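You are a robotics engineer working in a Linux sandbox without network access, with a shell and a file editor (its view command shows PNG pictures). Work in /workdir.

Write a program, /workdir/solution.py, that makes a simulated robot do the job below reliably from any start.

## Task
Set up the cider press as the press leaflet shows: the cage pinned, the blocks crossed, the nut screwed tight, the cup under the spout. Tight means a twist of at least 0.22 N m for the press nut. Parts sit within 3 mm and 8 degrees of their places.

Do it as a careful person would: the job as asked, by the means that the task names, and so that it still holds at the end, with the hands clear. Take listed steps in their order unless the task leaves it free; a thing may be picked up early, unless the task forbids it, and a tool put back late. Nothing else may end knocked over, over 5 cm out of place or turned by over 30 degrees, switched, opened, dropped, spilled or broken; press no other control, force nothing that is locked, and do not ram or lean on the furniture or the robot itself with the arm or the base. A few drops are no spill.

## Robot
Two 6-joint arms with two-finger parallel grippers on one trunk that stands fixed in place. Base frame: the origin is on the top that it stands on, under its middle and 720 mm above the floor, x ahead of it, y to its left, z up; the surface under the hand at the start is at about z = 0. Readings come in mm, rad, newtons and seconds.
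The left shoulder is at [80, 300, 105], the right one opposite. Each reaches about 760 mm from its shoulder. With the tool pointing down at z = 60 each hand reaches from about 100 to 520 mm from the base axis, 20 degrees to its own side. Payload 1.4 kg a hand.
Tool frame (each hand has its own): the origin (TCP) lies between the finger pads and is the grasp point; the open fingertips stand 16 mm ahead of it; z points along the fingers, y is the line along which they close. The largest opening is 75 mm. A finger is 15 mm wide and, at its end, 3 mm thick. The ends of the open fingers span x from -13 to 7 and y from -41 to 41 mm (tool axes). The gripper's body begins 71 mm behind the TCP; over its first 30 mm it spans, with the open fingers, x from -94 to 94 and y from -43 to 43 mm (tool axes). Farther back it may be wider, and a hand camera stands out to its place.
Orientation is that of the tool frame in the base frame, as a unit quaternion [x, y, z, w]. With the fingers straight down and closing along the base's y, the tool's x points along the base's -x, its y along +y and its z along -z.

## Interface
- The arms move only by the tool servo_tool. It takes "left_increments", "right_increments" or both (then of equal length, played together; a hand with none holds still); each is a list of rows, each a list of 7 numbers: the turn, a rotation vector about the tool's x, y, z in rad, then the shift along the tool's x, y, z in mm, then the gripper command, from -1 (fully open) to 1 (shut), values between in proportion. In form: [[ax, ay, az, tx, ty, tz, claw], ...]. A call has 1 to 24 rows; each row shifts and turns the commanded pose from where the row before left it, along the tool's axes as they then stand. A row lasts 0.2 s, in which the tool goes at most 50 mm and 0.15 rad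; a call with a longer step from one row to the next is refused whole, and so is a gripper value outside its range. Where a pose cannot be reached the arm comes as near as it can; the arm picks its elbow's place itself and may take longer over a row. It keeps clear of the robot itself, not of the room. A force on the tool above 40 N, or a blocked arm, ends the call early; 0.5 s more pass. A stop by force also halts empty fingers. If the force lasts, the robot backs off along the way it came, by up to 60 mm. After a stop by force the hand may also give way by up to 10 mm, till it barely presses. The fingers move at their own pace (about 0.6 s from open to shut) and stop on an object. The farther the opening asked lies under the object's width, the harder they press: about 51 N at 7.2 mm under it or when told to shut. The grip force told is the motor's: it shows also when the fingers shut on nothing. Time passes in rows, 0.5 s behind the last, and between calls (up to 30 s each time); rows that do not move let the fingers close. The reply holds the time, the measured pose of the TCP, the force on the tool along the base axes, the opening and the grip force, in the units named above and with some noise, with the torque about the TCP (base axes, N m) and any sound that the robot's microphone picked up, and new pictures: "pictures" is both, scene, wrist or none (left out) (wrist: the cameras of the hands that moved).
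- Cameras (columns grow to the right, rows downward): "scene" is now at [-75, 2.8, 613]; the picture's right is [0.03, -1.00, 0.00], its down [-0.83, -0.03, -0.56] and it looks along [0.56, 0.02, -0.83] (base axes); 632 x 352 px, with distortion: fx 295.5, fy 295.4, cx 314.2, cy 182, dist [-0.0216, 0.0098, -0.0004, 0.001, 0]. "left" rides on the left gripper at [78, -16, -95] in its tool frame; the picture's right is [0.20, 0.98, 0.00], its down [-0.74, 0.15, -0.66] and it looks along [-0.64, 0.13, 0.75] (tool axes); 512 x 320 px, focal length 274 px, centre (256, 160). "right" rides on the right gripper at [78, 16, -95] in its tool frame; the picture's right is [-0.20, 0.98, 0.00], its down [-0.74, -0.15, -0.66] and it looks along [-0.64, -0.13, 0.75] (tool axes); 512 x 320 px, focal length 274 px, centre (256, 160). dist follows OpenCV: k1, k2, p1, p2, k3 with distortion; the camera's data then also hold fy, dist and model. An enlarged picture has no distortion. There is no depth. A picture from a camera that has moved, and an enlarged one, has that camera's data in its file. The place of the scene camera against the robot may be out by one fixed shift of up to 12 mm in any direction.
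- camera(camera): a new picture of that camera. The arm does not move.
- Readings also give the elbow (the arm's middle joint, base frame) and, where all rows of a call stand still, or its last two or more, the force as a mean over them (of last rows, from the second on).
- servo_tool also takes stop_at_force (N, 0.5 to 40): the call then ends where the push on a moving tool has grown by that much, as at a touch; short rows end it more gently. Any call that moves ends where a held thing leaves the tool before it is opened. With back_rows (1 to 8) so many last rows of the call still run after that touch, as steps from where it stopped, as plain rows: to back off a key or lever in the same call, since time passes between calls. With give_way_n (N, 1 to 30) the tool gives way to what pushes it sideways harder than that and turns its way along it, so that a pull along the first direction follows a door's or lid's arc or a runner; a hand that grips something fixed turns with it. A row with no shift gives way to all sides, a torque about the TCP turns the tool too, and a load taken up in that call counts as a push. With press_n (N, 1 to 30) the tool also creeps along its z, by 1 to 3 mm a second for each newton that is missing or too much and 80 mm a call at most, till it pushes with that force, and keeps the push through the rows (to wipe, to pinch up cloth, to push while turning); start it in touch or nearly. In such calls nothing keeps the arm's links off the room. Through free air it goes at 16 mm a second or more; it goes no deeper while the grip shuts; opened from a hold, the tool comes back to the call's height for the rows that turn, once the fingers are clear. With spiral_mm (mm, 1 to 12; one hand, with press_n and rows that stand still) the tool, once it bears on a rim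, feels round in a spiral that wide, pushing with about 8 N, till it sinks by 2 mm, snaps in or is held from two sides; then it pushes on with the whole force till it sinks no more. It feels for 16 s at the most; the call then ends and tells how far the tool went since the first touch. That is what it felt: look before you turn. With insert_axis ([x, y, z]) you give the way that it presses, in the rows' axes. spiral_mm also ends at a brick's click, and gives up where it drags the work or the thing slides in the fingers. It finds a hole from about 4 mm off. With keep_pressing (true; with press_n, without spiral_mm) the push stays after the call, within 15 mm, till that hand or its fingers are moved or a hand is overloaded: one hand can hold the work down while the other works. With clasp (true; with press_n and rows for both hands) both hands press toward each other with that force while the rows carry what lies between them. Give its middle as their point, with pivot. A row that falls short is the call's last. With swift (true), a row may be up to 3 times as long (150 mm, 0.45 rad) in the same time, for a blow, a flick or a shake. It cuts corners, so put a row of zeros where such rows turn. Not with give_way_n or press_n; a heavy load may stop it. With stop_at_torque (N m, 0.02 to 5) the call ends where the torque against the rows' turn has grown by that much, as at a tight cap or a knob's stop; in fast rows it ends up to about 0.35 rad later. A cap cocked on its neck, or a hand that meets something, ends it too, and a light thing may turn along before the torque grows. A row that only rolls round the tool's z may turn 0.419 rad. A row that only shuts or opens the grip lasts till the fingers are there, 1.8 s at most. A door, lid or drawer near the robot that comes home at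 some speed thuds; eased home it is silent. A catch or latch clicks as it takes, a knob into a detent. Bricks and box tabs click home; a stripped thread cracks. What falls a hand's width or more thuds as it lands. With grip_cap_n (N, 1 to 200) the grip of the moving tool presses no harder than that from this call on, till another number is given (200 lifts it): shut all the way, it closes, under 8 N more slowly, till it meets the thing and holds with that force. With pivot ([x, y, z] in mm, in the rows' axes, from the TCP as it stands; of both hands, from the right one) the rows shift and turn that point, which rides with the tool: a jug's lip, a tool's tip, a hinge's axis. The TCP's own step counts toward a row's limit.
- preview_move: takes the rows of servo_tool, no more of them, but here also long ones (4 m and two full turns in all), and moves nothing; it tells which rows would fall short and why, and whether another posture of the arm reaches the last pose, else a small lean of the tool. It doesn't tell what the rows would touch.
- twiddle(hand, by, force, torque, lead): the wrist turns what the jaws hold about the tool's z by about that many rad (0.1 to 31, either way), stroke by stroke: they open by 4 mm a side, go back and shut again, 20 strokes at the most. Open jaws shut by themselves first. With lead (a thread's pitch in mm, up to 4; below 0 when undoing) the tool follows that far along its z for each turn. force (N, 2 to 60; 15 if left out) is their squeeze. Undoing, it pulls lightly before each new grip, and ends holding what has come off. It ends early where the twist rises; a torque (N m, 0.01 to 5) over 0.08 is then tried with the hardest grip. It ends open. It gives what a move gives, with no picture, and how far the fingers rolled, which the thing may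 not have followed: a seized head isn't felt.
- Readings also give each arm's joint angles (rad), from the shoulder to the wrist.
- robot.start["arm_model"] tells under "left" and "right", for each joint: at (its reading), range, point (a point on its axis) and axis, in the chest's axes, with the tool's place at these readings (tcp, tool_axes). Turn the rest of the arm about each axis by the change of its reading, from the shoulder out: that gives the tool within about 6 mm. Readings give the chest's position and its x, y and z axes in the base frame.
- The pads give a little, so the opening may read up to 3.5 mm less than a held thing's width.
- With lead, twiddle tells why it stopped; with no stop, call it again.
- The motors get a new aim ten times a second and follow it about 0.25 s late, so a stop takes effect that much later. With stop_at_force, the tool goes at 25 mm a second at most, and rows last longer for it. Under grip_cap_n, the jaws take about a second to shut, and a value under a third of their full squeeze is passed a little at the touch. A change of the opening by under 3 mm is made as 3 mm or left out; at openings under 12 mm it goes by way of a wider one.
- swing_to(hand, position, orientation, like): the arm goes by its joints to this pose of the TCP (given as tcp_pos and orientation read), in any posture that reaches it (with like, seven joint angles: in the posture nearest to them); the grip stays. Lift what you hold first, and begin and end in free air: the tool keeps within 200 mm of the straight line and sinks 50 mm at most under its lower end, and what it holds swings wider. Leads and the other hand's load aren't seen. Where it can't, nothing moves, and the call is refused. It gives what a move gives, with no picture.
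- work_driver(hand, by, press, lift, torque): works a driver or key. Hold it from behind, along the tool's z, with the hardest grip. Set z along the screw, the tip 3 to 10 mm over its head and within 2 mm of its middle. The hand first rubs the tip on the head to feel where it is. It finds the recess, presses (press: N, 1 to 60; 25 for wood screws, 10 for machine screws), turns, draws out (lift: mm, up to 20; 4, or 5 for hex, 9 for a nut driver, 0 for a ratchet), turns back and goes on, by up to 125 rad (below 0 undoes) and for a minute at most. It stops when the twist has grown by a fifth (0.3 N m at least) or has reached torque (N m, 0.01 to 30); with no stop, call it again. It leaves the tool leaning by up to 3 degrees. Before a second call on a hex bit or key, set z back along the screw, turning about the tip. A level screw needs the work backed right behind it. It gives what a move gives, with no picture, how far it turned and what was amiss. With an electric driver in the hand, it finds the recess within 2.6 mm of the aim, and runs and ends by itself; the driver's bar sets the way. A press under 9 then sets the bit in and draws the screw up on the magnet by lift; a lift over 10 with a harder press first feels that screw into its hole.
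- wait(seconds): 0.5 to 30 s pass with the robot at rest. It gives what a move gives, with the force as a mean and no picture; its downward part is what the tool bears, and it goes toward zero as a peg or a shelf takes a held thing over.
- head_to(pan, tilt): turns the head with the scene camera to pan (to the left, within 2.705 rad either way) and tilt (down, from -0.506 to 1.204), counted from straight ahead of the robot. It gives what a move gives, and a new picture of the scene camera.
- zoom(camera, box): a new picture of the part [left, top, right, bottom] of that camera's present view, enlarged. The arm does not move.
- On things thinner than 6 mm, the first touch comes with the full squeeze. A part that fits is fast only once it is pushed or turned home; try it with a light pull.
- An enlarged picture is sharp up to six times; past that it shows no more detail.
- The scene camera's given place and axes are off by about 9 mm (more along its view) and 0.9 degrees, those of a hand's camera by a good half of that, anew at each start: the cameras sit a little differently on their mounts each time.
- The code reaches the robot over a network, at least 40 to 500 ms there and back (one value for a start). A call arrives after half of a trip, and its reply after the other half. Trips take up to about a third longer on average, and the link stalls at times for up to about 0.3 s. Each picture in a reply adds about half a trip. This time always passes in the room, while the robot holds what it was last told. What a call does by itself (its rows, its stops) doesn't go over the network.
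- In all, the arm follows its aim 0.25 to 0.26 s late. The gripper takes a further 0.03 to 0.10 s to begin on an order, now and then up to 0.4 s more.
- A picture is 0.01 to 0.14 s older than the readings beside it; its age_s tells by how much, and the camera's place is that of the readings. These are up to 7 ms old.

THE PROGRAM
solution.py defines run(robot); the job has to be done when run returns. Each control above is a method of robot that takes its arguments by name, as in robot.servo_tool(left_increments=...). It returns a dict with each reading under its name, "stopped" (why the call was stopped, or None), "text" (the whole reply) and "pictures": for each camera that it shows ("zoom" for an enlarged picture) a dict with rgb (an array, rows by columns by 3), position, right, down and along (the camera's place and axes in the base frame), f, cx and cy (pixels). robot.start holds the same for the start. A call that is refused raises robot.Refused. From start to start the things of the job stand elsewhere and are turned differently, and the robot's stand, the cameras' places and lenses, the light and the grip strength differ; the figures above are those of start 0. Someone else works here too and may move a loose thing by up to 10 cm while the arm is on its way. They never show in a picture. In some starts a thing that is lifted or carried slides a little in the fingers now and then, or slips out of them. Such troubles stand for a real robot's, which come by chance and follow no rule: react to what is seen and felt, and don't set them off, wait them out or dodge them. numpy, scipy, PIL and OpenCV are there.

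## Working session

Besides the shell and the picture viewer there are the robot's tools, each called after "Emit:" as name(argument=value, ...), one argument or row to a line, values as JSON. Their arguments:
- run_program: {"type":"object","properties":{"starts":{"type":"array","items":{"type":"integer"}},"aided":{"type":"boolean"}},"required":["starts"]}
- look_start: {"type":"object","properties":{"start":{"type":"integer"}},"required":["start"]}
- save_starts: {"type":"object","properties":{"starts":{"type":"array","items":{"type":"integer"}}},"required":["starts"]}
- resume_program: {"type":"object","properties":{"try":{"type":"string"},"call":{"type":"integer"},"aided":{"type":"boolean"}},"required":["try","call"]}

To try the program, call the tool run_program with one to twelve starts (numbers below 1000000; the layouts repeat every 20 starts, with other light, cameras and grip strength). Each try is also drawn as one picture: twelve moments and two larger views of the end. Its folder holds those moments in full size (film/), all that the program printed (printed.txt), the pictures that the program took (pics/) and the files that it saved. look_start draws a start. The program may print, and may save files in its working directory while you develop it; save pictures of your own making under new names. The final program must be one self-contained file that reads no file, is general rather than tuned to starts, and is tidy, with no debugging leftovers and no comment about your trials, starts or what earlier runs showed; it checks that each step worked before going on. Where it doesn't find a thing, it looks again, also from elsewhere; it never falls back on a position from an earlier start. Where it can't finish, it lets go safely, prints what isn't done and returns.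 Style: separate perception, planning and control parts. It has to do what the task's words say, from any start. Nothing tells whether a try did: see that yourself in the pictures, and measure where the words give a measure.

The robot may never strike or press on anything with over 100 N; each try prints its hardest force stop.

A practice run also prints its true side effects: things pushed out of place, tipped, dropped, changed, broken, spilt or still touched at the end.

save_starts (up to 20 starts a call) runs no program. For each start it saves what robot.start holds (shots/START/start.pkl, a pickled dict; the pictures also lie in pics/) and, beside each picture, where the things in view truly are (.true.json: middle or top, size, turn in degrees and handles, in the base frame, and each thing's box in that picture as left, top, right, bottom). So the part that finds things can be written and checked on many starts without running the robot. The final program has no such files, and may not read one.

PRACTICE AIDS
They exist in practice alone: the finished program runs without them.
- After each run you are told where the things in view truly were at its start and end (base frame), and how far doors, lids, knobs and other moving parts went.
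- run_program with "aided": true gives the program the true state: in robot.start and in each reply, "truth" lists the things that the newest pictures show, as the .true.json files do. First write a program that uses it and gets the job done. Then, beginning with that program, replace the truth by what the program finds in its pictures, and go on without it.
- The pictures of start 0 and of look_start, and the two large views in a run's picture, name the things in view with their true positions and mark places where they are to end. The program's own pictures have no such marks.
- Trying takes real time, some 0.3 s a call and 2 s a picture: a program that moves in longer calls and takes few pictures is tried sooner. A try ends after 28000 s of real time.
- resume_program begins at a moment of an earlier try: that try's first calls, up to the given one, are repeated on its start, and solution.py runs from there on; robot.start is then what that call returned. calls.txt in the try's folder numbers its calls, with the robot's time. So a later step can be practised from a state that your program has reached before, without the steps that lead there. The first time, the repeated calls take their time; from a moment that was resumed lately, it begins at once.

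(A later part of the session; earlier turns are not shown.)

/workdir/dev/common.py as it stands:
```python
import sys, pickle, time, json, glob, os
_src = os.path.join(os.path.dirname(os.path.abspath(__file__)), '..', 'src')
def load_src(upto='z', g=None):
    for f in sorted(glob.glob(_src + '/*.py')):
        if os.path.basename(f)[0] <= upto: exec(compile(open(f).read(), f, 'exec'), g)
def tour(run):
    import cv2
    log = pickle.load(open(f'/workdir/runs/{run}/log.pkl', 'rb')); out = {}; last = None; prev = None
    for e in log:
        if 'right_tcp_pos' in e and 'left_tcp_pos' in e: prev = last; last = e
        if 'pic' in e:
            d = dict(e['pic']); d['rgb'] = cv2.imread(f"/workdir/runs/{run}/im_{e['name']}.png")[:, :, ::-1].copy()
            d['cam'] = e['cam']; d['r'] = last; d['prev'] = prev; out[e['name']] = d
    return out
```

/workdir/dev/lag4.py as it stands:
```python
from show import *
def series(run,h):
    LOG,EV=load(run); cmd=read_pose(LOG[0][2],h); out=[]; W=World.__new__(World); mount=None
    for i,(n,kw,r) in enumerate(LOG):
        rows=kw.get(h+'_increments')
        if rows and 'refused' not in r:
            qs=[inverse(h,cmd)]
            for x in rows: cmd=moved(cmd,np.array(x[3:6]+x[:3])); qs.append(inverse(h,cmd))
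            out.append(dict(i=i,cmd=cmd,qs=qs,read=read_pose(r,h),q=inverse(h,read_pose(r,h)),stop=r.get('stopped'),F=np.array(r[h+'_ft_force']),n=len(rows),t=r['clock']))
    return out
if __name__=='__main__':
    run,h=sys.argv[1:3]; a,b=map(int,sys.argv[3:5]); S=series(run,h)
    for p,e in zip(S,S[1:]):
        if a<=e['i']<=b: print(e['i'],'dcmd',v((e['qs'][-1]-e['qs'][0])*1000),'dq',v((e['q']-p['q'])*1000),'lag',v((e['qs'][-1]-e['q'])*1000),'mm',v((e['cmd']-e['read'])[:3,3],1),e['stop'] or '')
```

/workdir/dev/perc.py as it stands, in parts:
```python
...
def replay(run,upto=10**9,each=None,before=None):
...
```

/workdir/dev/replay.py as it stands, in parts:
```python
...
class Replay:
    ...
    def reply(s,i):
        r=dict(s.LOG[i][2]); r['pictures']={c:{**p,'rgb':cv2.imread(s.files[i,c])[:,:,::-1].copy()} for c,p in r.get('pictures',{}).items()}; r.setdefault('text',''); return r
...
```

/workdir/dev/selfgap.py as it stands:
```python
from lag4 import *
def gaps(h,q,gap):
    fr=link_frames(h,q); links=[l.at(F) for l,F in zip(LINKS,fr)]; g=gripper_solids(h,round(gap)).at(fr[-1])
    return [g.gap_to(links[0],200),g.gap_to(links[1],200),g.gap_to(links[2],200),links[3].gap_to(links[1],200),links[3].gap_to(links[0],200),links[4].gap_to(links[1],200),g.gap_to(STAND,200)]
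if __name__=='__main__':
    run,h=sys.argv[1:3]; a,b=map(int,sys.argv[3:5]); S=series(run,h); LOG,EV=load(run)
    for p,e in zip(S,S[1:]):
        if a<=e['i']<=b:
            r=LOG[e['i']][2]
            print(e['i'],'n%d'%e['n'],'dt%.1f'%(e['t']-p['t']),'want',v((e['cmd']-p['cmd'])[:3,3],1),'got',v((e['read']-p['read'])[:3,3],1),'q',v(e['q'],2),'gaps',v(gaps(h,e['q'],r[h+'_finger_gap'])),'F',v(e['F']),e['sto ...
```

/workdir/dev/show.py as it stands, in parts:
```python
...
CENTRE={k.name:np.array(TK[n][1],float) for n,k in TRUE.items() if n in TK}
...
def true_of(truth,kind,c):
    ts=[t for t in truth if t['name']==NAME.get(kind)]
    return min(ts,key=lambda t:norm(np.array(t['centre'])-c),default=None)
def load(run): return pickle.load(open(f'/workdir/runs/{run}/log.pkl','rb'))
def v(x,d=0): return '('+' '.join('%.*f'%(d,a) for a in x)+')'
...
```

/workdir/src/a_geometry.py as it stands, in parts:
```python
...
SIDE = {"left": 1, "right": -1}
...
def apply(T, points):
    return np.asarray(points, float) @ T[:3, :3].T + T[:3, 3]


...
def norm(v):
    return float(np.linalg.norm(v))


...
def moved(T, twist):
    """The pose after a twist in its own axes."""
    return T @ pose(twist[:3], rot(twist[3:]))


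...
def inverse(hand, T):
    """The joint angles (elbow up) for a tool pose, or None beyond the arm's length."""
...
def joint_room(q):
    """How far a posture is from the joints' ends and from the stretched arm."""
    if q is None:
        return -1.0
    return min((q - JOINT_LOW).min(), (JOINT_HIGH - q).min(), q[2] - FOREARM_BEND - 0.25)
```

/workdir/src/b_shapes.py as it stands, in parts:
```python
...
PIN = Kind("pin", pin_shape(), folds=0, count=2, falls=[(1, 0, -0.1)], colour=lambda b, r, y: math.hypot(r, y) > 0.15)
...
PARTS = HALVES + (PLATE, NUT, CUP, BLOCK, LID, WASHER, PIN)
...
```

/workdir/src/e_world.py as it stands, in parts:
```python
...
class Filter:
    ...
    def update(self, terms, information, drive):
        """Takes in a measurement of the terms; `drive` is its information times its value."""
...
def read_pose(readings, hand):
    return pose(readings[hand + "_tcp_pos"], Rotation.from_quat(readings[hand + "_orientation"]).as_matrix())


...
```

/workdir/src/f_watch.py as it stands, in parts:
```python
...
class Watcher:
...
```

```bash
cd /workdir; export OMP_NUM_THREADS=1 OPENBLAS_NUM_THREADS=1; cat > dev/selfscan.py <<'EOF'
from selfgap import *
best=[]
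for run in sys.argv[1:]:
    LOG,EV=load(run)
    for h in SIDE:
        S=series(run,h)
        for p,e in zip(S,S[1:]):
            if e['q'] is None: continue
            r=LOG[e['i']][2]; g=gaps(h,e['q'],r[h+'_finger_gap']); want=(e['cmd']-p['cmd'])[:3,3]; got=(e['read']-p['read'])[:3,3]
            short=e['t']-p['t']<0.2*e['n']+0.35 and not e['stop']
            if short or norm(want-got)>13: print(run[4:],h[0],e['i'],'S' if short else '-',v(want),v(got),'room %.2f'%joint_room(e['q']),v(g),(e['stop'] or '')[:20])
            best.append((g,run,h,e['i']))
for k in range(7): print(k,[('%.0f'%b[0][k],b[1][9:],b[3]) for b in sorted(best,key=lambda b:b[0][k])[:6]])
EOF
python3 dev/selfscan.py 009_start2 009_start8 009_start10 009_start11 009_start4 009_start0; python3 dev/show.py 009_start10 198 217
```

```text
start2 r 259 - (-31 0 -22) (-17 2 -11) room 0.25 (124 105 38 158 200 163 200) 
start2 r 262 - (17 -1 11) (4 -0 4) room 0.03 (142 81 29 154 200 146 200) 
start2 r 425 - (-0 0 -31) (2 -0 -14) room 0.48 (192 128 39 159 200 177 200) 
start8 l 624 S (-1 0 -18) (-1 -0 -3) room 0.44 (-7 27 27 54 25 44 25) 
start8 l 625 S (-27 -45 -7) (0 0 0) room 0.44 (-7 27 27 54 25 44 25) 
start8 l 639 - (118 -425 164) (128 -412 185) room 0.02 (200 124 23 150 200 142 200) 
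start8 l 665 - (-0 -4 49) (0 2 35) room -0.01 (200 122 25 148 200 140 200) 
start8 l 698 - (1 -7 49) (1 2 33) room 0.00 (200 123 25 149 200 141 200) 
start8 l 738 - (161 370 202) (74 425 135) room 0.81 (186 173 35 174 200 196 200) 
start8 l 801 - (-178 -334 -242) (-93 -399 -177) room 0.33 (200 136 29 152 200 144 200) 
start8 l 813 - (39 59 50) (20 73 39) room 0.63 (189 161 34 162 200 184 143) 
start8 l 814 - (46 89 -190) (40 60 -203) room 0.93 (200 200 12 171 200 181 101) 
start8 l 839 - (135 207 364) (71 293 322) room 0.84 (183 169 37 175 200 198 200) 
start8 r 570 - (-0 0 30) (-4 0 15) room 0.42 (200 200 18 166 200 171 200) 
start10 l 624 - (-1 0 30) (-12 9 9) room 0.23 (200 187 28 140 200 137 200) 
start10 l 625 - (-4 3 40) (-2 3 26) room 0.27 (200 189 28 135 200 130 200) 
start10 l 640 - (0 0 0) (8 -6 11) room 0.26 (200 200 29 137 200 140 200) 
start10 l 660 - (-1 0 30) (-11 8 6) room 0.11 (200 173 28 153 200 152 200) 
start10 l 694 - (-1 0 30) (-10 8 7) room 0.15 (200 179 28 149 200 148 200) 
start10 l 698 - (-218 384 315) (-194 370 348) room 0.91 (193 187 38 177 200 200 200) 
start10 r 205 - (-32 -1 -23) (-20 1 -15) room 0.23 (125 104 40 158 200 163 200) 
start10 r 208 - (20 -1 14) (6 -2 3) room 0.01 (144 76 28 153 200 145 200) 
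start10 r 211 S (16 0 13) (0 -1 -0) room 0.01 (144 76 27 153 200 145 200) 
start10 r 212 S (16 1 13) (1 -0 0) room 0.00 (145 75 27 152 200 144 200) 
start10 r 215 S (16 2 12) (0 0 0) room 0.00 (146 75 27 152 200 144 200) 
start10 r 216 S (16 1 12) (0 -0 0) room -0.00 (146 73 25 152 200 144 200) 
start10 r 218 - (41 -302 -157) (60 -306 -138) room 0.35 (188 113 40 152 200 166 191) 
start10 r 240 - (9 160 313) (-37 167 310) room 0.90 (191 185 38 177 200 200 200) 
start10 r 248 - (-216 -128 -288) (-169 -132 -314) room 0.33 (59 78 30 120 84 109 84) 
start10 r 259 - (96 173 135) (77 173 145) room 0.23 (90 69 39 166 179 158 144) 
start10 r 260 - (92 115 -22) (95 114 -8) room 0.12 (189 172 35 162 200 158 200) 
start10 r 264 - (-34 0 -18) (-18 2 -12) room 0.28 (168 169 29 168 191 163 200) 
start10 r 267 - (20 -1 6) (6 0 4) room 0.10 (179 163 35 164 200 158 197) 
start10 r 298 - (55 -283 -107) (65 -284 -90) room 0.30 (196 125 41 154 200 163 200) 
start10 r 308 - (35 216 141) (16 217 143) room 0.23 (166 94 44 155 200 153 200) 
start10 r 309 - (-130 234 86) (-137 238 59) room 0.25 (200 166 40 154 200 156 188) 
start10 r 310 - (-80 41 -195) (-49 38 -201) room 0.39 (200 197 36 165 200 173 104) 
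start10 r 334 - (21 -178 130) (-3 -173 140) room 0.45 (47 81 21 161 155 153 97) 
start10 r 362 - (159 -154 -119) (171 -160 -86) room 0.30 (200 193 39 166 200 168 200) 
start10 r 370 - (30 198 137) (12 199 142) room 0.26 (200 157 41 154 200 152 200) 
start10 r 371 - (-129 177 -114) (-105 177 -135) room 0.33 (200 133 41 151 200 147 129) 
start10 r 397 - (9 -149 134) (-15 -144 141) room 0.54 (121 149 10 166 195 164 88) 
start10 r 423 - (42 -222 -107) (53 -224 -91) room 0.29 (120 131 38 155 129 146 135) 
start10 r 457 - (2 187 132) (-15 189 129) room 0.62 (31 76 15 152 151 146 104) 
start10 r 479 - (-22 -0 56) (-32 -0 44) room 0.45 (37 77 15 155 139 147 95) 
start10 r 482 - (-9 -176 -105) (5 -178 -98) room 0.13 (80 57 35 141 150 130 89) 
start10 r 491 - (118 166 139) (98 166 156) room 0.12 (167 162 29 167 200 159 195) 
start10 r 511 - (3 -172 -123) (19 -174 -115) room 0.16 (175 109 31 167 200 160 194) 
start10 r 540 - (67 52 323) (16 56 328) room 0.91 (189 184 38 177 200 200 200) 
start10 r 548 - (-65 -51 -318) (-15 -56 -322) room 0.16 (179 108 31 167 200 161 197) 
start10 r 559 - (66 25 314) (19 30 319) room 0.91 (188 185 39 177 200 200 200) 
start10 r 568 - (-60 -50 -318) (-12 -54 -319) room 0.17 (180 111 31 167 200 161 200) 
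start10 r 579 - (-77 164 168) (-100 167 154) room 0.08 (76 111 28 145 138 134 130) 
start10 r 601 - (131 -145 164) (101 -144 182) room 0.91 (189 185 38 177 200 200 200) 
start11 r 441 - (0 -0 30) (-12 -5 4) room 1.00 (200 200 32 176 200 200 200) 
start11 r 475 - (0 0 30) (-12 -5 5) room 1.00 (200 200 32 176 200 200 200) 
start11 r 505 - (0 0 30) (-11 -5 7) room 0.99 (200 200 32 175 200 200 200) 
start11 r 540 - (0 0 30) (-11 -4 11) room 0.85 (200 200 32 160 200 190 200) 
start11 r 572 - (0 0 30) (-11 -5 10) room 0.86 (200 200 31 161 200 190 200) 
start11 r 610 - (0 0 30) (-11 -6 9) room 0.86 (200 200 31 161 200 190 200) 
start11 r 640 - (0 -0 30) (-10 -5 8) room 0.86 (200 200 31 161 200 191 200) 
start11 r 644 - (-167 -214 337) (-149 -202 355) room 0.92 (190 187 38 177 200 200 200) 
start4 l 87 - (0 -0 -23) (4 -6 -8) room 0.38 (200 169 14 147 200 139 113) 
start4 l 88 - (1 -1 40) (-2 6 25) room 0.16 (200 154 23 157 200 149 118) 
start4 r 55 - (-8 55 -1) (-15 44 -8) room 0.30 (125 87 42 163 200 169 184) 
start4 r 64 - (-8 -31 -3) (5 -34 2) room 0.30 (100 69 41 168 200 167 182) 
start4 r 67 - (-43 -7 -1) (-45 -20 -6) room 0.30 (97 65 41 168 200 166 179) 
start4 r 165 - (-46 -145 168) (64 -140 165) room 0.86 (181 173 38 176 200 200 200) 
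start0 l 52 - (1 -1 21) (1 -0 0) room 0.68 (200 173 38 158 200 186 140) 
start0 l 55 - (-0 -1 22) (-0 1 8) room 0.61 (200 165 38 150 200 178 146) 
start0 l 91 - (2 -2 22) (1 0 1) room 0.62 (200 166 37 152 200 179 145) 
start0 l 92 - (0 -1 41) (1 1 12) room 0.42 (200 139 39 148 200 148 153) 
0 [('-7', '8', 624), ('-7', '8', 625), ('-6', '8', 620), ('-6', '8', 623), ('-1', '8', 634), ('-1', '8', 635)]
1 [('-11', '8', 636), ('-11', '8', 633), ('-10', '8', 634), ('-10', '8', 635), ('-10', '8', 631), ('-6', '8', 637)]
2 [('3', '11', 211), ('3', '11', 210), ('7', '2', 375), ('7', '2', 379), ('7', '2', 376), ('7', '10', 415)]
3 [('54', '8', 624), ('54', '8', 625), ('57', '8', 623), ('59', '10', 453), ('59', '10', 454), ('60', '8', 620)]
4 [('25', '8', 624), ('25', '8', 625), ('28', '8', 623), ('35', '8', 620), ('43', '10', 453), ('43', '10', 454)]
5 [('44', '8', 624), ('44', '8', 625), ('45', '8', 623), ('49', '8', 620), ('56', '10', 453), ('56', '10', 454)]
6 [('6', '8', 797), ('15', '8', 795), ('15', '8', 796), ('16', '8', 789), ('16', '8', 788), ('16', '8', 794)]
198 t222 r n1 d0.0 (394.8 -463.8 45.5) F(2 -2 1) g14.5 grip_cap_=200.0 
199 t224 r n6 d30.0 (394.9 -463.0 68.6) F(-0 0 -2) g14.5 stop_at_f=None 
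200 camera lid* (-0.6 -0.3 0.1) t1/1
 200>lower 
201 t228 r n18 d337.7 (356.4 -152.5 202.9) F(-3 -3 -2) g14.5 
202 camera pres (-3.4 0.5 0.7) low- (-3.5 -0.1 -0.0) high (-3.1 1.0 -0.3) lid* (-2.8 1.2 0.9)
203 zoom pres (-3.4 0.5 0.7) low- (-3.5 0.1 -0.1) high (-3.2 1.0 -0.3) lid* (-2.8 1.4 0.9)
204 t230 r n2 d4.5 (357.1 -151.8 198.2) F(0 0 0) g14.5 
205 t233 r n11 d39.0 (336.9 -151.1 182.8) F(2 1 5) g14.5 stop_at_f=18.0 
206 camera pres (-3.4 0.6 0.7) low- (-3.4 0.0 -0.2) high (-3.0 1.0 -0.4) lid* (-3.3 0.5 0.9) t7/13
207 zoom pres (-3.4 0.6 0.7) low- (-3.4 0.1 -0.2) high (-3.0 1.0 -0.4) lid* (-3.1 0.8 1.0) t8/13 
208 t235 r n9 d24.7 (342.5 -153.3 185.6) F(5 2 3) g14.5 
209 camera pres (-2.9 0.4 0.7) low- (-2.6 -0.3 -0.4) high (-2.3 0.8 -0.5) lid* (-1.9 0.1 0.4) t1/2
210 zoom pres (-3.4 0.8 0.7) low- (-3.2 0.0 -0.4) high (-2.8 1.1 -0.6) lid* (-2.3 0.9 0.2) t2/2
211 t237 r n7 d20.6 (343.0 -154.4 185.2) F(-1 0 -2) g14.5 
212 t238 r n5 d20.6 (343.7 -154.9 185.2) F(-2 -1 -2) g14.5 
213 camera pres (-3.6 1.0 0.7) low- (-3.2 0.1 -0.5) high (-2.7 1.3 -0.6) lid* (-2.5 0.3 0.2) t2/2
214 zoom pres (-3.6 1.0 0.7) low- (-3.3 0.1 -0.5) high (-2.7 1.3 -0.6) lid* (-2.5 0.6 0.3) t2/2
215 t239 r n7 d19.8 (344.2 -154.5 185.2) F(-0 -0 0) g14.5 
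216 t240 r n4 d19.5 (344.7 -154.9 185.4) F(-1 -0 -0) g14.5 
 216!lower lid does not go into its place
 216>recover 
 216>withdraw left
 216>withdraw right
217 t242 r n5 d35.2 (338.7 -158.3 216.4) F(-0 1 -2) g14.5 
 217>set_down lid
 217>lower 
```

```bash
cd /workdir; export OMP_NUM_THREADS=1 OPENBLAS_NUM_THREADS=1
cat > dev/hyst.py <<'EOF'
from lag4 import *
D=[]
for run in sys.argv[1:]:
    LOG,EV=load(run)
    for h in SIDE:
        prev=LOG[0][2]; seq=[]
        for i,(n,kw,r) in enumerate(LOG):
            if 'clock' not in r: continue
            rows=kw.get(h+'_increments')
            if rows:
                T=read_pose(last,h) if seq else read_pose(prev,h); qs=[inverse(h,T)]
                for x in rows: T=moved(T,np.array(x[3:6]+x[:3])); qs.append(inverse(h,T))
                q=inverse(h,read_pose(r,h))
                if q is not None and all(x is not None for x in qs): seq.append(dict(i=i,qs=np.array(qs),q=q,size=norm(np.array(rows)[:,3:6].sum(0)),n=len(rows),run=run,h=h,opt=len(kw)>1))
                last=r
        D.append(seq)
pickle.dump(D,open('tmp/hyst.pkl','wb'))
def errs(j,f,keep=1.0,only=None):
    out=[]
    for seq in D:
        s=0
        for e in seq:
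            d=np.diff(e['qs'][:,j]); p=s
            for x in d: p=np.clip(p+x,-f,f)
            want=d.sum(); got=e['q'][j]-e['qs'][0,j]; pred=want-(p-s)
            if 0.3<e['size']<6 and not e['opt']: out.append((want,got,pred,s))
            s=(np.clip(s+want-got,-f,f) if e['size']<10 else p)*keep
    return np.array(out)*1000
for j in range(6):
    print(j,' '.join('f%.0f:%.2f'%(f*1000,np.abs(np.diff(errs(j,f)[:,1:3])).mean()) for f in (0,.001,.002,.003,.004,.005,.007,.01)),'mean|want| %.1f'%abs(errs(j,0)[:,0]).mean(),len(errs(j,0)))
    E=errs(j,0.004)
    for nm,m in (('same',E[:,0]*E[:,3]>0),('rev',E[:,0]*E[:,3]<0)):
        print('   ',nm,' '.join('%d-%d:%.2f(%d)'%(a,b,np.median((E[:,1]/E[:,0])[k]),k.sum()) for a,b in ((1,2),(2,4),(4,8),(8,16),(16,40)) if (k:=m&(abs(E[:,0])>a)&(abs(E[:,0])<b)).sum()>3))
EOF
python3 dev/hyst.py 009_start2 009_start8 009_start10 009_start11 009_start4 009_start0
```

```text
0 f0:2.08 f1:2.03 f2:2.08 f3:2.19 f4:2.33 f5:2.45 f7:2.63 f10:2.78 mean|want| 3.1 677
    same 1-2:1.23(80) 2-4:0.88(124) 4-8:1.00(90) 8-16:1.12(28) 16-40:1.00(6)
    rev 1-2:0.35(65) 2-4:0.74(72) 4-8:0.64(26) 8-16:0.91(13)
1 f0:4.76 f1:4.53 f2:4.37 f3:4.22 f4:4.14 f5:4.13 f7:4.18 f10:4.36 mean|want| 6.5 677
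    same 1-2:0.63(72) 2-4:0.73(108) 4-8:0.66(130) 8-16:0.94(73) 16-40:1.01(18)
    rev 1-2:-0.12(46) 2-4:-0.08(61) 4-8:0.28(33) 8-16:0.39(16) 16-40:0.72(4)
2 f0:7.50 f1:7.38 f2:7.31 f3:7.26 f4:7.20 f5:7.22 f7:7.33 f10:7.54 mean|want| 9.9 677
    same 1-2:1.00(40) 2-4:0.71(97) 4-8:0.78(163) 8-16:1.07(113) 16-40:1.11(25)
    rev 1-2:-0.56(35) 2-4:-0.07(42) 4-8:0.29(26) 8-16:0.46(18) 16-40:0.84(11)
3 f0:6.23 f1:6.05 f2:5.96 f3:5.89 f4:5.86 f5:5.86 f7:5.94 f10:6.09 mean|want| 8.3 677
    same 1-2:2.65(41) 2-4:0.73(98) 4-8:0.72(167) 8-16:0.96(109) 16-40:0.95(23)
    rev 1-2:-0.60(34) 2-4:0.01(48) 4-8:0.44(27) 8-16:0.42(19) 16-40:0.65(8)
4 f0:2.91 f1:2.76 f2:2.64 f3:2.67 f4:2.72 f5:2.76 f7:2.88 f10:3.10 mean|want| 4.2 677
    same 1-2:0.85(66) 2-4:0.57(127) 4-8:0.82(132) 8-16:0.94(51) 16-40:0.97(11)
    rev 1-2:0.09(41) 2-4:0.19(57) 4-8:0.23(26) 8-16:0.72(16) 16-40:0.58(8)
5 f0:2.98 f1:2.89 f2:2.86 f3:2.85 f4:2.90 f5:2.99 f7:3.14 f10:3.32 mean|want| 4.2 677
    same 1-2:1.43(56) 2-4:0.86(111) 4-8:0.87(122) 8-16:0.92(60) 16-40:0.93(14)
    rev 1-2:0.00(57) 2-4:0.23(63) 4-8:0.50(36) 8-16:0.58(12)
```

```bash
cd /workdir; export OMP_NUM_THREADS=1 OPENBLAS_NUM_THREADS=1; python3 dev/show.py 009_start8 | tail -12; python3 dev/show.py 009_start8 636 790 | grep -v zoom | cut -c1-135 | sed 's/stop_at_f=18.0/S/; s/camera //' | awk 'NR>22' | head -110
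```

```text
382>do right lower block 382>take block right 3.5 via 391>lower  403>take block right 1.4 413>lower 
442>do far upper block 442>take block right 1.5 451>lower 
475>do near upper block 475>look_again block 475>look_for block 487>take block right 1.7 494!take fingers did not shut well on block 494>recover 
503>do near upper block 503>take block right 3.5 via 505!take block is not where it was 505>recover 
514>do near upper block 514>take block right 4.2 via 516!take block is not where it was 516>recover 
525>do near upper block 525>take block right 2.8 535>lower 
562>do thrust plate 562>take plate right 0.5 571>lower 
609>do washer 609>look_again washer 609>look_for washer 619>drag washer left 628>take washer left 6.5 638>lower 
737>do right lower block 737>take washer right 0.6 748>set_down washer 748>lower  768>take plate right 0.2 776>set_down plate 776>lower  799>take block left 1.3 812>set_down block 812>lower  838>take block right 1.4 850>set_down block 850>lower  868>adjust right lower block block 868>take block right 2.6 872!take there is no room for fingers at block 872>recover 
881>do right lower block 881>take block right 5.6 886!take block does not show before fingers 886>recover 
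895>do right lower block 895>take block right 5.3 via 900!take block does not show before fingers 900>recover 
909>do right lower block 909>take block right 7.3 via 918!take fingers did not shut well on block 918>leave 
663 t889 l n2 d3.2 (302.0 -139.4 195.2) F(-2 2 -1) g34.6 
664 t890 l n2 d3.0 (301.8 -140.5 195.3) F(3 -2 3) g34.6 
665 t892 l n10 d49.5 (301.9 -138.5 230.5) F(7 -4 2) g34.6 
666 pres (-8.5 -9.9 1.4) wash* (-7.8 -10.4 2.3) t1/1
668 t895 l n5 d14.4 (301.3 -138.2 236.8) F(0 -0 -1) g34.6 
669 t897 l n3 d8.1 (301.1 -138.6 240.0) F(1 -1 0) g34.6 
670 t898 l n2 d5.0 (300.4 -139.1 240.7) F(9 -5 4) g34.6 
671 t899 l n2 d4.4 (300.7 -138.9 240.9) F(-0 -0 -1) g34.6 
672 pres (-8.7 -9.8 1.4) wash* (-8.3 -10.0 2.3) t1/2
674 t901 l n2 d4.1 (300.6 -138.7 242.4) F(-0 1 -1) g34.6 
675 t903 l n2 d3.1 (300.6 -138.7 242.4) F(-0 1 -2) g34.6 
676 t904 l n2 d3.1 (300.1 -139.2 241.1) F(-8 6 -6) g34.6 
677 t905 l n2 d4.3 (300.0 -138.4 244.6) F(-1 0 -1) g34.6 
678 t907 l n5 d15.8 (302.1 -139.8 228.7) F(6 -4 2) g34.6 S 
679 pres (-8.6 -9.8 1.4) wash* (-8.3 -9.8 2.4) t1/2
681 t909 l n2 d2.0 (301.8 -139.6 231.4) F(-0 -1 -2) g34.6 
682 t910 l n1 d2.6 (302.6 -139.1 230.2) F(1 -1 0) g34.6 
683 t911 l n1 d1.1 (302.9 -139.2 229.3) F(9 -6 3) g34.6 
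684 t913 l n7 d19.4 (304.3 -139.6 205.5) F(4 -3 1) g34.6 S 
685 pres (-8.6 -9.9 1.4) wash* (-8.4 -10.4 2.0) t1/1
687 t916 l n2 d5.1 (303.1 -139.1 208.8) F(-7 5 -5) g34.6 
688 t918 l n5 d13.0 (303.3 -138.6 198.7) F(-4 2 -3) g34.6 S 
689 pres (-8.6 -9.9 1.4) wash* (-8.0 -10.6 2.2) t0/2
691 t920 l n2 d3.0 (303.5 -139.0 198.5) F(0 -2 0) g34.6 
692 t921 l n2 d2.9 (303.0 -139.5 195.4) F(2 -1 1) g34.6 
693 t922 l n2 d3.6 (304.2 -139.3 194.8) F(-6 3 -2) g34.6 S 
694 pres (-8.5 -9.9 1.4) wash* (-8.5 -9.8 2.0) t1/3
696 t925 l n2 d3.4 (302.8 -139.6 195.0) F(-5 4 -1) g34.6 
697 t926 l n2 d3.3 (302.4 -139.7 195.2) F(3 -1 1) g34.6 
698 t929 l n10 d49.2 (303.0 -138.0 228.0) F(-8 7 -6) g34.6 
699 pres (-8.5 -10.0 1.4) wash* (-7.8 -10.5 2.5) t2/1
701 t931 l n5 d16.0 (303.1 -137.6 235.4) F(-1 1 -1) g34.6 
702 t932 l n3 d8.9 (301.7 -138.8 242.2) F(-2 0 -0) g34.6 
703 t934 l n2 d2.6 (301.9 -138.9 240.4) F(-1 0 -2) g34.6 
704 t935 l n2 d3.9 (301.9 -138.9 240.4) F(-2 1 -1) g34.6 
705 pres (-8.6 -9.9 1.4) wash* (-7.6 -9.5 2.2) t1/2
707 t937 l n2 d4.1 (301.6 -138.9 240.4) F(0 -1 0) g34.6 
708 t938 l n2 d4.4 (301.2 -138.9 240.7) F(1 -0 0) g34.6 
709 t939 l n2 d4.2 (301.0 -139.1 240.7) F(1 -1 -1) g34.6 
710 t940 l n2 d4.3 (301.0 -139.1 240.7) F(0 -1 -0) g34.6 
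711 t942 l n4 d11.9 (300.8 -138.6 234.5) F(2 -0 1) g34.6 S 
712 pres (-8.6 -9.9 1.4) wash* (-7.9 -10.2 1.8) t1/2
714 t944 l n3 d6.1 (303.5 -140.2 227.0) F(-7 5 -5) g34.6 
715 t945 l n1 d2.1 (302.4 -139.9 227.3) F(-1 1 -2) g34.6 
716 pres (-8.7 -9.9 1.4) wash* (-8.1 -9.6 2.4) t1/2
718 t948 l n1 d2.1 (303.0 -139.6 230.0) F(-2 1 -2) g34.6 
719 t948 l n1 d1.2 (303.5 -139.7 227.9) F(8 -6 4) g34.6 
720 t950 l n1 d1.1 (303.8 -139.0 226.8) F(3 -2 1) g34.6 
721 t950 l n1 d2.1 (303.1 -138.7 228.2) F(4 -4 2) g34.6 
722 t952 l n6 d18.7 (302.6 -139.3 209.4) F(4 -3 1) g34.6 S 
723 pres (-8.7 -10.0 1.4) wash* (-8.0 -10.3 1.7) t1/2
725 t955 l n5 d13.4 (303.7 -139.1 197.6) F(0 0 -1) g34.6 S 
726 pres (-8.6 -10.0 1.4) wash* (-8.1 -10.0 1.8) t1/2
728 t957 l n1 d1.6 (303.3 -139.5 195.6) F(1 -1 0) g34.6 
729 t959 l n2 d3.4 (303.7 -139.5 195.7) F(6 -5 3) g34.6 S 
730 pres (-8.5 -10.0 1.4) wash* (-8.3 -10.6 1.8) t1/2
732 t961 l n2 d3.3 (303.0 -138.9 195.0) F(-5 4 -2) g34.6 
733 t962 l n2 d2.8 (303.1 -139.0 195.1) F(-1 1 -0) g34.6 
 733>let_go washer
734 t964 l n1 d0.0 (303.5 -139.4 195.3) F(-2 2 -1) g40.7 
735 t966 l n10 d60.4 (303.1 -139.5 249.9) F(-1 -0 -1) g40.7 
736 pres (-8.5 -10.0 1.4) wash (-8.4 -10.4 5.5) t0/6
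 737>do right lower block
 737>take washer right 0.6
738 t973 l n21 d436.5 (377.1 285.4 384.9) F(2 0 2) g40.7 
739 t974 l n2 d30.5 (364.0 314.3 391.4) F(-0 -2 0) g40.7 
740 t977 r n10 d250.0 (258.5 -149.9 261.7) F(3 -1 2) g51.4 
741 wash (-9.2 -10.3 2.4) t5/6
742 t979 r n6 d42.8 (281.7 -147.2 226.8) F(-1 -1 -1) g51.4 
743 wash (-9.2 -10.3 2.1) t5/6
744 t982 r n8 d25.1 (283.4 -146.4 199.9) F(0 2 1) g51.4 S 
745 t983 r n2 d2.0 (282.2 -146.2 200.3) F(0 -0 -1) g51.4 
746 t985 r n1 d0.0 (280.7 -146.6 200.1) F(1 0 1) g34.6 grip_cap_=200.0 
747 t988 r n10 d51.7 (281.0 -147.8 250.5) F(-1 -1 -2) g34.6 stop_at_f=None 
748 wash* (-7.4 -9.9 2.0) t6/6
 748>set_down washer
 748>lower 
749 t992 r n14 d300.9 (287.8 68.0 60.3) F(1 1 2) g34.6 
750 wash* (0.8 -10.7 0.1) t1/1
752 t994 r n3 d3.9 (284.4 68.6 53.3) F(0 -0 -0) g34.6 
753 t996 r n2 d4.4 (285.8 68.9 54.2) F(-0 1 -1) g34.6 
754 t997 r n2 d3.2 (287.4 69.6 58.5) F(4 6 -1) g34.6 
755 wash* (1.4 -10.8 0.1) t0/1
757 t1000 r n9 d30.8 (287.6 71.8 34.4) F(0 1 1) g34.6 S 
758 wash* (1.0 -11.2 -0.2) t1/1
760 t1003 r n3 d6.2 (287.2 70.4 28.2) F(-0 -0 0) g34.6 
761 t1004 r n1 d1.0 (287.0 70.0 27.6) F(0 2 0) g34.6 
762 wash* (0.6 -11.4 -0.2) t0/1
764 t1006 r n1 d0.9 (287.4 69.7 27.8) F(0 2 -1) g34.6 
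 764>let_go washer
765 t1007 r n1 d0.0 (287.4 69.8 27.6) F(-1 2 -0) g50.7 
766 t1010 r n11 d63.9 (273.9 52.3 84.5) F(0 0 0) g50.7 
767 wash (0.4 -11.0 0.3)
 768>take plate right 0.2
769 t1014 r n12 d276.0 (259.4 -152.1 254.5) F(2 3 4) g63.7 
770 plat (-8.3 -10.1 1.6) t5/6
771 t1017 r n7 d47.6 (283.6 -150.6 212.0) F(1 2 4) g63.7 
772 plat (-8.3 -10.1 1.5) t6/6
773 t1020 r n8 d23.3 (283.2 -147.5 187.9) F(1 2 1) g63.7 S 
774 t1022 r n1 d0.0 (283.0 -147.1 188.0) F(-0 -0 1) g47.6 grip_cap_=200.0 
775 t1025 r n11 d63.6 (278.3 -150.8 241.2) F(-2 -1 -6) g47.6 stop_at_f=None 
776 plat* (-8.0 -9.7 2.2) t5/5
 776>set_down plate
 776>lower 
777 t1030 r n16 d269.5 (214.7 22.2 55.5) F(-0 -5 -5) g47.6 
778 plat* (-2.1 -7.0 0.9) t0/1
780 t1032 r n3 d8.7 (207.8 21.9 51.0) F(1 1 -3) g47.6 
781 plat* (-1.6 -8.1 1.3) t0/1
783 t1036 r n9 d28.9 (207.6 23.8 24.8) F(0 -0 -2) g47.6 S 
784 plat* (-0.9 -8.3 1.1) t0/1
```

```bash
cd /workdir; export OMP_NUM_THREADS=1 OPENBLAS_NUM_THREADS=1; cat > dev/stats.py <<'EOF'
"""stats.py RUN: match statistics of every follow() in a replay -> tmp/stats_RUN.pkl"""
import perc
from perc import *
import show
G=show.__dict__; out=[]; fits=[]; SS={}
F0=G['Fit']
class F1(F0):
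    def __init__(s,*a,**k): super().__init__(*a,**k); fits.append(s)
G['Fit']=F1
f0=Watcher.follow
def follow(self,thing,picture,blockers,closely):
    fits.clear(); r=f0(self,thing,picture,blockers,closely); S=SS['S']
    if thing.kind in PARTS and fits and len(fits[0].samples)>=16:
        fit=fits[-1] if fits[-1].match>max(fits[0].match+0.1,0.5) else fits[0]; c=apply(fit.pose,CENTRE[thing.kind.name]); tr=true_of(S.reply.get('truth',[]),thing.kind.name,c)
        out.append(dict(i=S.i,cam=picture.camera,kind=thing.kind.name,held=bool(thing.hand),fitted=thing.fitted,closely=closely,ok=r,match=fit.match,n=len(fit.samples),share=thing.share,
                        tint=fit.samples.tint(picture),scale=fit.samples.scale.mean(),err=norm(c-tr['centre']) if tr else None,c=c))
    return r
Watcher.follow=follow
replay(sys.argv[1],before=lambda S,o:SS.update(S=S))
pickle.dump(out,open('/workdir/tmp/stats_%s.pkl'%sys.argv[1],'wb'))
EOF
cp -r src /tmp/src009; (time (python3 dev/stats.py 009_start2 & python3 dev/stats.py 009_start8; wait)) 2>&1 | tail -12
```

```text
real	0m48.873s
user	1m18.509s
sys	0m1.054s
```

```bash
cd /workdir; export OMP_NUM_THREADS=1 OPENBLAS_NUM_THREADS=1; (python3 dev/stats.py 009_start10 & python3 dev/stats.py 009_start11; wait; python3 dev/stats.py 009_start0 & python3 dev/stats.py 009_start4; wait) 2>&1 | tail -5; cat > dev/stats2.py <<'EOF'
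from show import *
D=[dict(d,run=f.split('_')[-1][5:-4]) for f in glob.glob('/workdir/tmp/stats_%s*.pkl'%sys.argv[1]) for d in pickle.load(open(f,'rb'))]
for k in PARTS:
    for cam in ('hand','scene'):
        for state in ('loose','held','fitted'):
            L=[d for d in D if d['kind']==k.name and (d['cam']=='scene')==(cam=='scene') and d['closely'] and d['share']>0.3 and state==('held' if d['held'] else 'fitted' if d['fitted'] else 'loose') and d['err'] is not None and d['err']<22]
            if len(L)>2 and (state=='loose' or len(sys.argv)>2): print(k.name[:8],cam,state,len(L),'match',v(np.percentile([d['match'] for d in L],[0,10,50]),2),'colour ok %.2f'%np.mean([k.colour(*d['tint']) for d in L]) if k.colour else '','tint',v(np.median([d['tint'] for d in L],0),2))
print('phantoms')
for d in D:
    if (d['err'] is None or d['err']>22) and d['closely'] and d['match']>0.3: print(d['run'],d['i'],d['cam'],d['kind'],'%.2f'%d['match'],'share %.2f'%d['share'],v(d['tint'],2),v(d['c']),d['ok'])
EOF
python3 dev/stats2.py 009
```

```text
high-eye hand loose 17 match (0.62 0.63 0.70)  tint (-0.15 0.10 0.02)
high-eye scene loose 4 match (0.76 0.76 0.76)  tint (-0.40 -0.00 -0.03)
low-eyed hand loose 13 match (0.62 0.63 0.68)  tint (-0.09 0.02 0.02)
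low-eyed scene loose 3 match (0.74 0.74 0.75)  tint (-0.22 -0.00 -0.06)
plate hand loose 32 match (0.82 0.84 0.88) colour ok 1.00 tint (-0.41 0.81 -0.20)
plate scene loose 34 match (0.82 0.84 0.85) colour ok 1.00 tint (-0.51 0.72 -0.15)
nut hand loose 4 match (0.64 0.64 0.64) colour ok 1.00 tint (-0.70 -0.11 -0.19)
nut scene loose 19 match (0.62 0.63 0.69) colour ok 1.00 tint (-1.15 -0.03 -0.11)
cup scene loose 28 match (0.61 0.64 0.65)  tint (-0.22 0.07 0.00)
block hand loose 56 match (0.63 0.66 0.78) colour ok 0.96 tint (-0.19 0.18 0.01)
block scene loose 27 match (0.66 0.72 0.80) colour ok 1.00 tint (-0.32 0.23 0.07)
lid hand loose 19 match (0.34 0.51 0.67)  tint (0.03 0.02 0.01)
lid scene loose 6 match (0.58 0.58 0.65)  tint (0.04 0.01 0.01)
washer hand loose 6 match (0.61 0.62 0.72) colour ok 1.00 tint (-0.41 0.10 0.29)
washer scene loose 30 match (0.64 0.74 0.77) colour ok 1.00 tint (-0.25 0.07 0.31)
pin hand loose 16 match (0.63 0.68 0.77) colour ok 1.00 tint (-0.52 0.27 0.51)
phantoms
8 231 right lid 0.63 share 0.90 (0.02 0.03 0.01) (352 -498 27) True
8 239 right lid 0.69 share 0.88 (0.09 0.07 0.09) (350 -497 51) True
8 277 right lid 0.53 share 0.92 (0.02 0.01 0.01) (200 -520 28) True
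8 279 right lid 0.54 share 1.00 (-0.01 0.02 0.01) (200 -518 28) True
8 286 right lid 0.60 share 0.86 (0.09 0.07 0.05) (198 -515 54) True
8 484 scene nut 0.73 share 1.00 (-1.07 -0.12 -0.24) (429 -496 23) True
8 487 right block 0.40 share 0.63 (0.50 -0.00 0.11) (280 -213 162) False
8 489 right block 0.35 share 0.87 (0.03 0.01 0.01) (282 -215 161) False
8 491 right block 0.51 share 0.94 (-0.00 -0.03 0.01) (275 -212 169) True
8 503 scene block 0.56 share 0.94 (0.03 -0.08 0.02) (276 -210 169) True
8 503 scene nut 0.73 share 1.00 (-1.06 -0.12 -0.24) (429 -496 23) True
8 514 scene block 0.56 share 0.94 (0.02 -0.06 0.03) (276 -210 168) True
8 514 scene nut 0.73 share 1.00 (-1.07 -0.11 -0.24) (429 -496 23) True
8 525 scene block 0.56 share 0.94 (0.02 -0.05 0.03) (276 -210 168) True
8 525 scene nut 0.73 share 1.00 (-1.06 -0.13 -0.24) (429 -496 23) True
8 617 scene block 0.47 share 0.89 (-0.21 0.01 0.03) (276 -210 168) True
8 617 scene nut 0.72 share 1.00 (-1.05 -0.12 -0.24) (429 -495 23) True
8 870 right block 0.59 share 1.00 (-0.09 0.01 0.01) (276 -208 171) True
8 872 right block 0.55 share 1.00 (-0.11 -0.01 -0.01) (273 -210 168) True
8 881 scene nut 0.72 share 1.00 (-1.05 -0.11 -0.25) (426 -500 23) True
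8 883 right block 0.54 share 1.00 (-0.05 0.04 0.01) (279 -204 185) True
8 885 right block 0.38 share 0.88 (-0.01 0.00 -0.02) (277 -203 186) False
8 895 scene nut 0.72 share 1.00 (-1.05 -0.11 -0.24) (426 -500 23) True
8 897 right block 0.56 share 0.57 (-0.16 0.03 0.01) (278 -203 181) False
8 900 scene block 0.54 share 0.27 (-0.07 -0.01 -0.01) (283 -197 184) True
8 909 scene block 0.32 share 1.00 (0.03 0.01 0.01) (281 -197 180) False
8 909 scene nut 0.72 share 1.00 (-1.06 -0.12 -0.25) (426 -500 23) True
8 911 right block 0.55 share 0.55 (-0.18 0.03 0.01) (281 -203 179) True
8 913 right block 0.55 share 0.89 (0.50 -0.01 0.03) (280 -185 191) True
2 394 right block 0.34 share 0.86 (-0.11 0.05 0.02) (384 -334 17) False
2 406 scene block 0.56 share 0.64 (0.07 -0.01 -0.01) (385 -323 11) True
2 512 scene block 0.56 share 0.52 (0.07 -0.01 -0.01) (386 -323 10) True
2 525 scene block 0.57 share 0.52 (0.07 -0.01 -0.00) (386 -323 10) True
2 536 scene block 0.56 share 0.52 (0.06 -0.01 -0.01) (386 -323 10) True
2 547 scene block 0.57 share 0.51 (0.07 -0.01 -0.01) (386 -323 10) True
2 558 scene block 0.57 share 0.50 (0.06 -0.01 -0.01) (386 -323 10) True
2 572 scene block 0.57 share 0.50 (0.06 -0.01 -0.01) (386 -322 10) True
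2 576 right block 0.40 share 0.33 (-0.39 0.20 -0.01) (390 -327 3) False
2 577 scene block 0.46 share 0.35 (0.10 -0.01 -0.01) (387 -322 9) True
10 605 left plate 0.30 share 1.00 (-0.33 0.03 0.00) (543 -130 7) False
```

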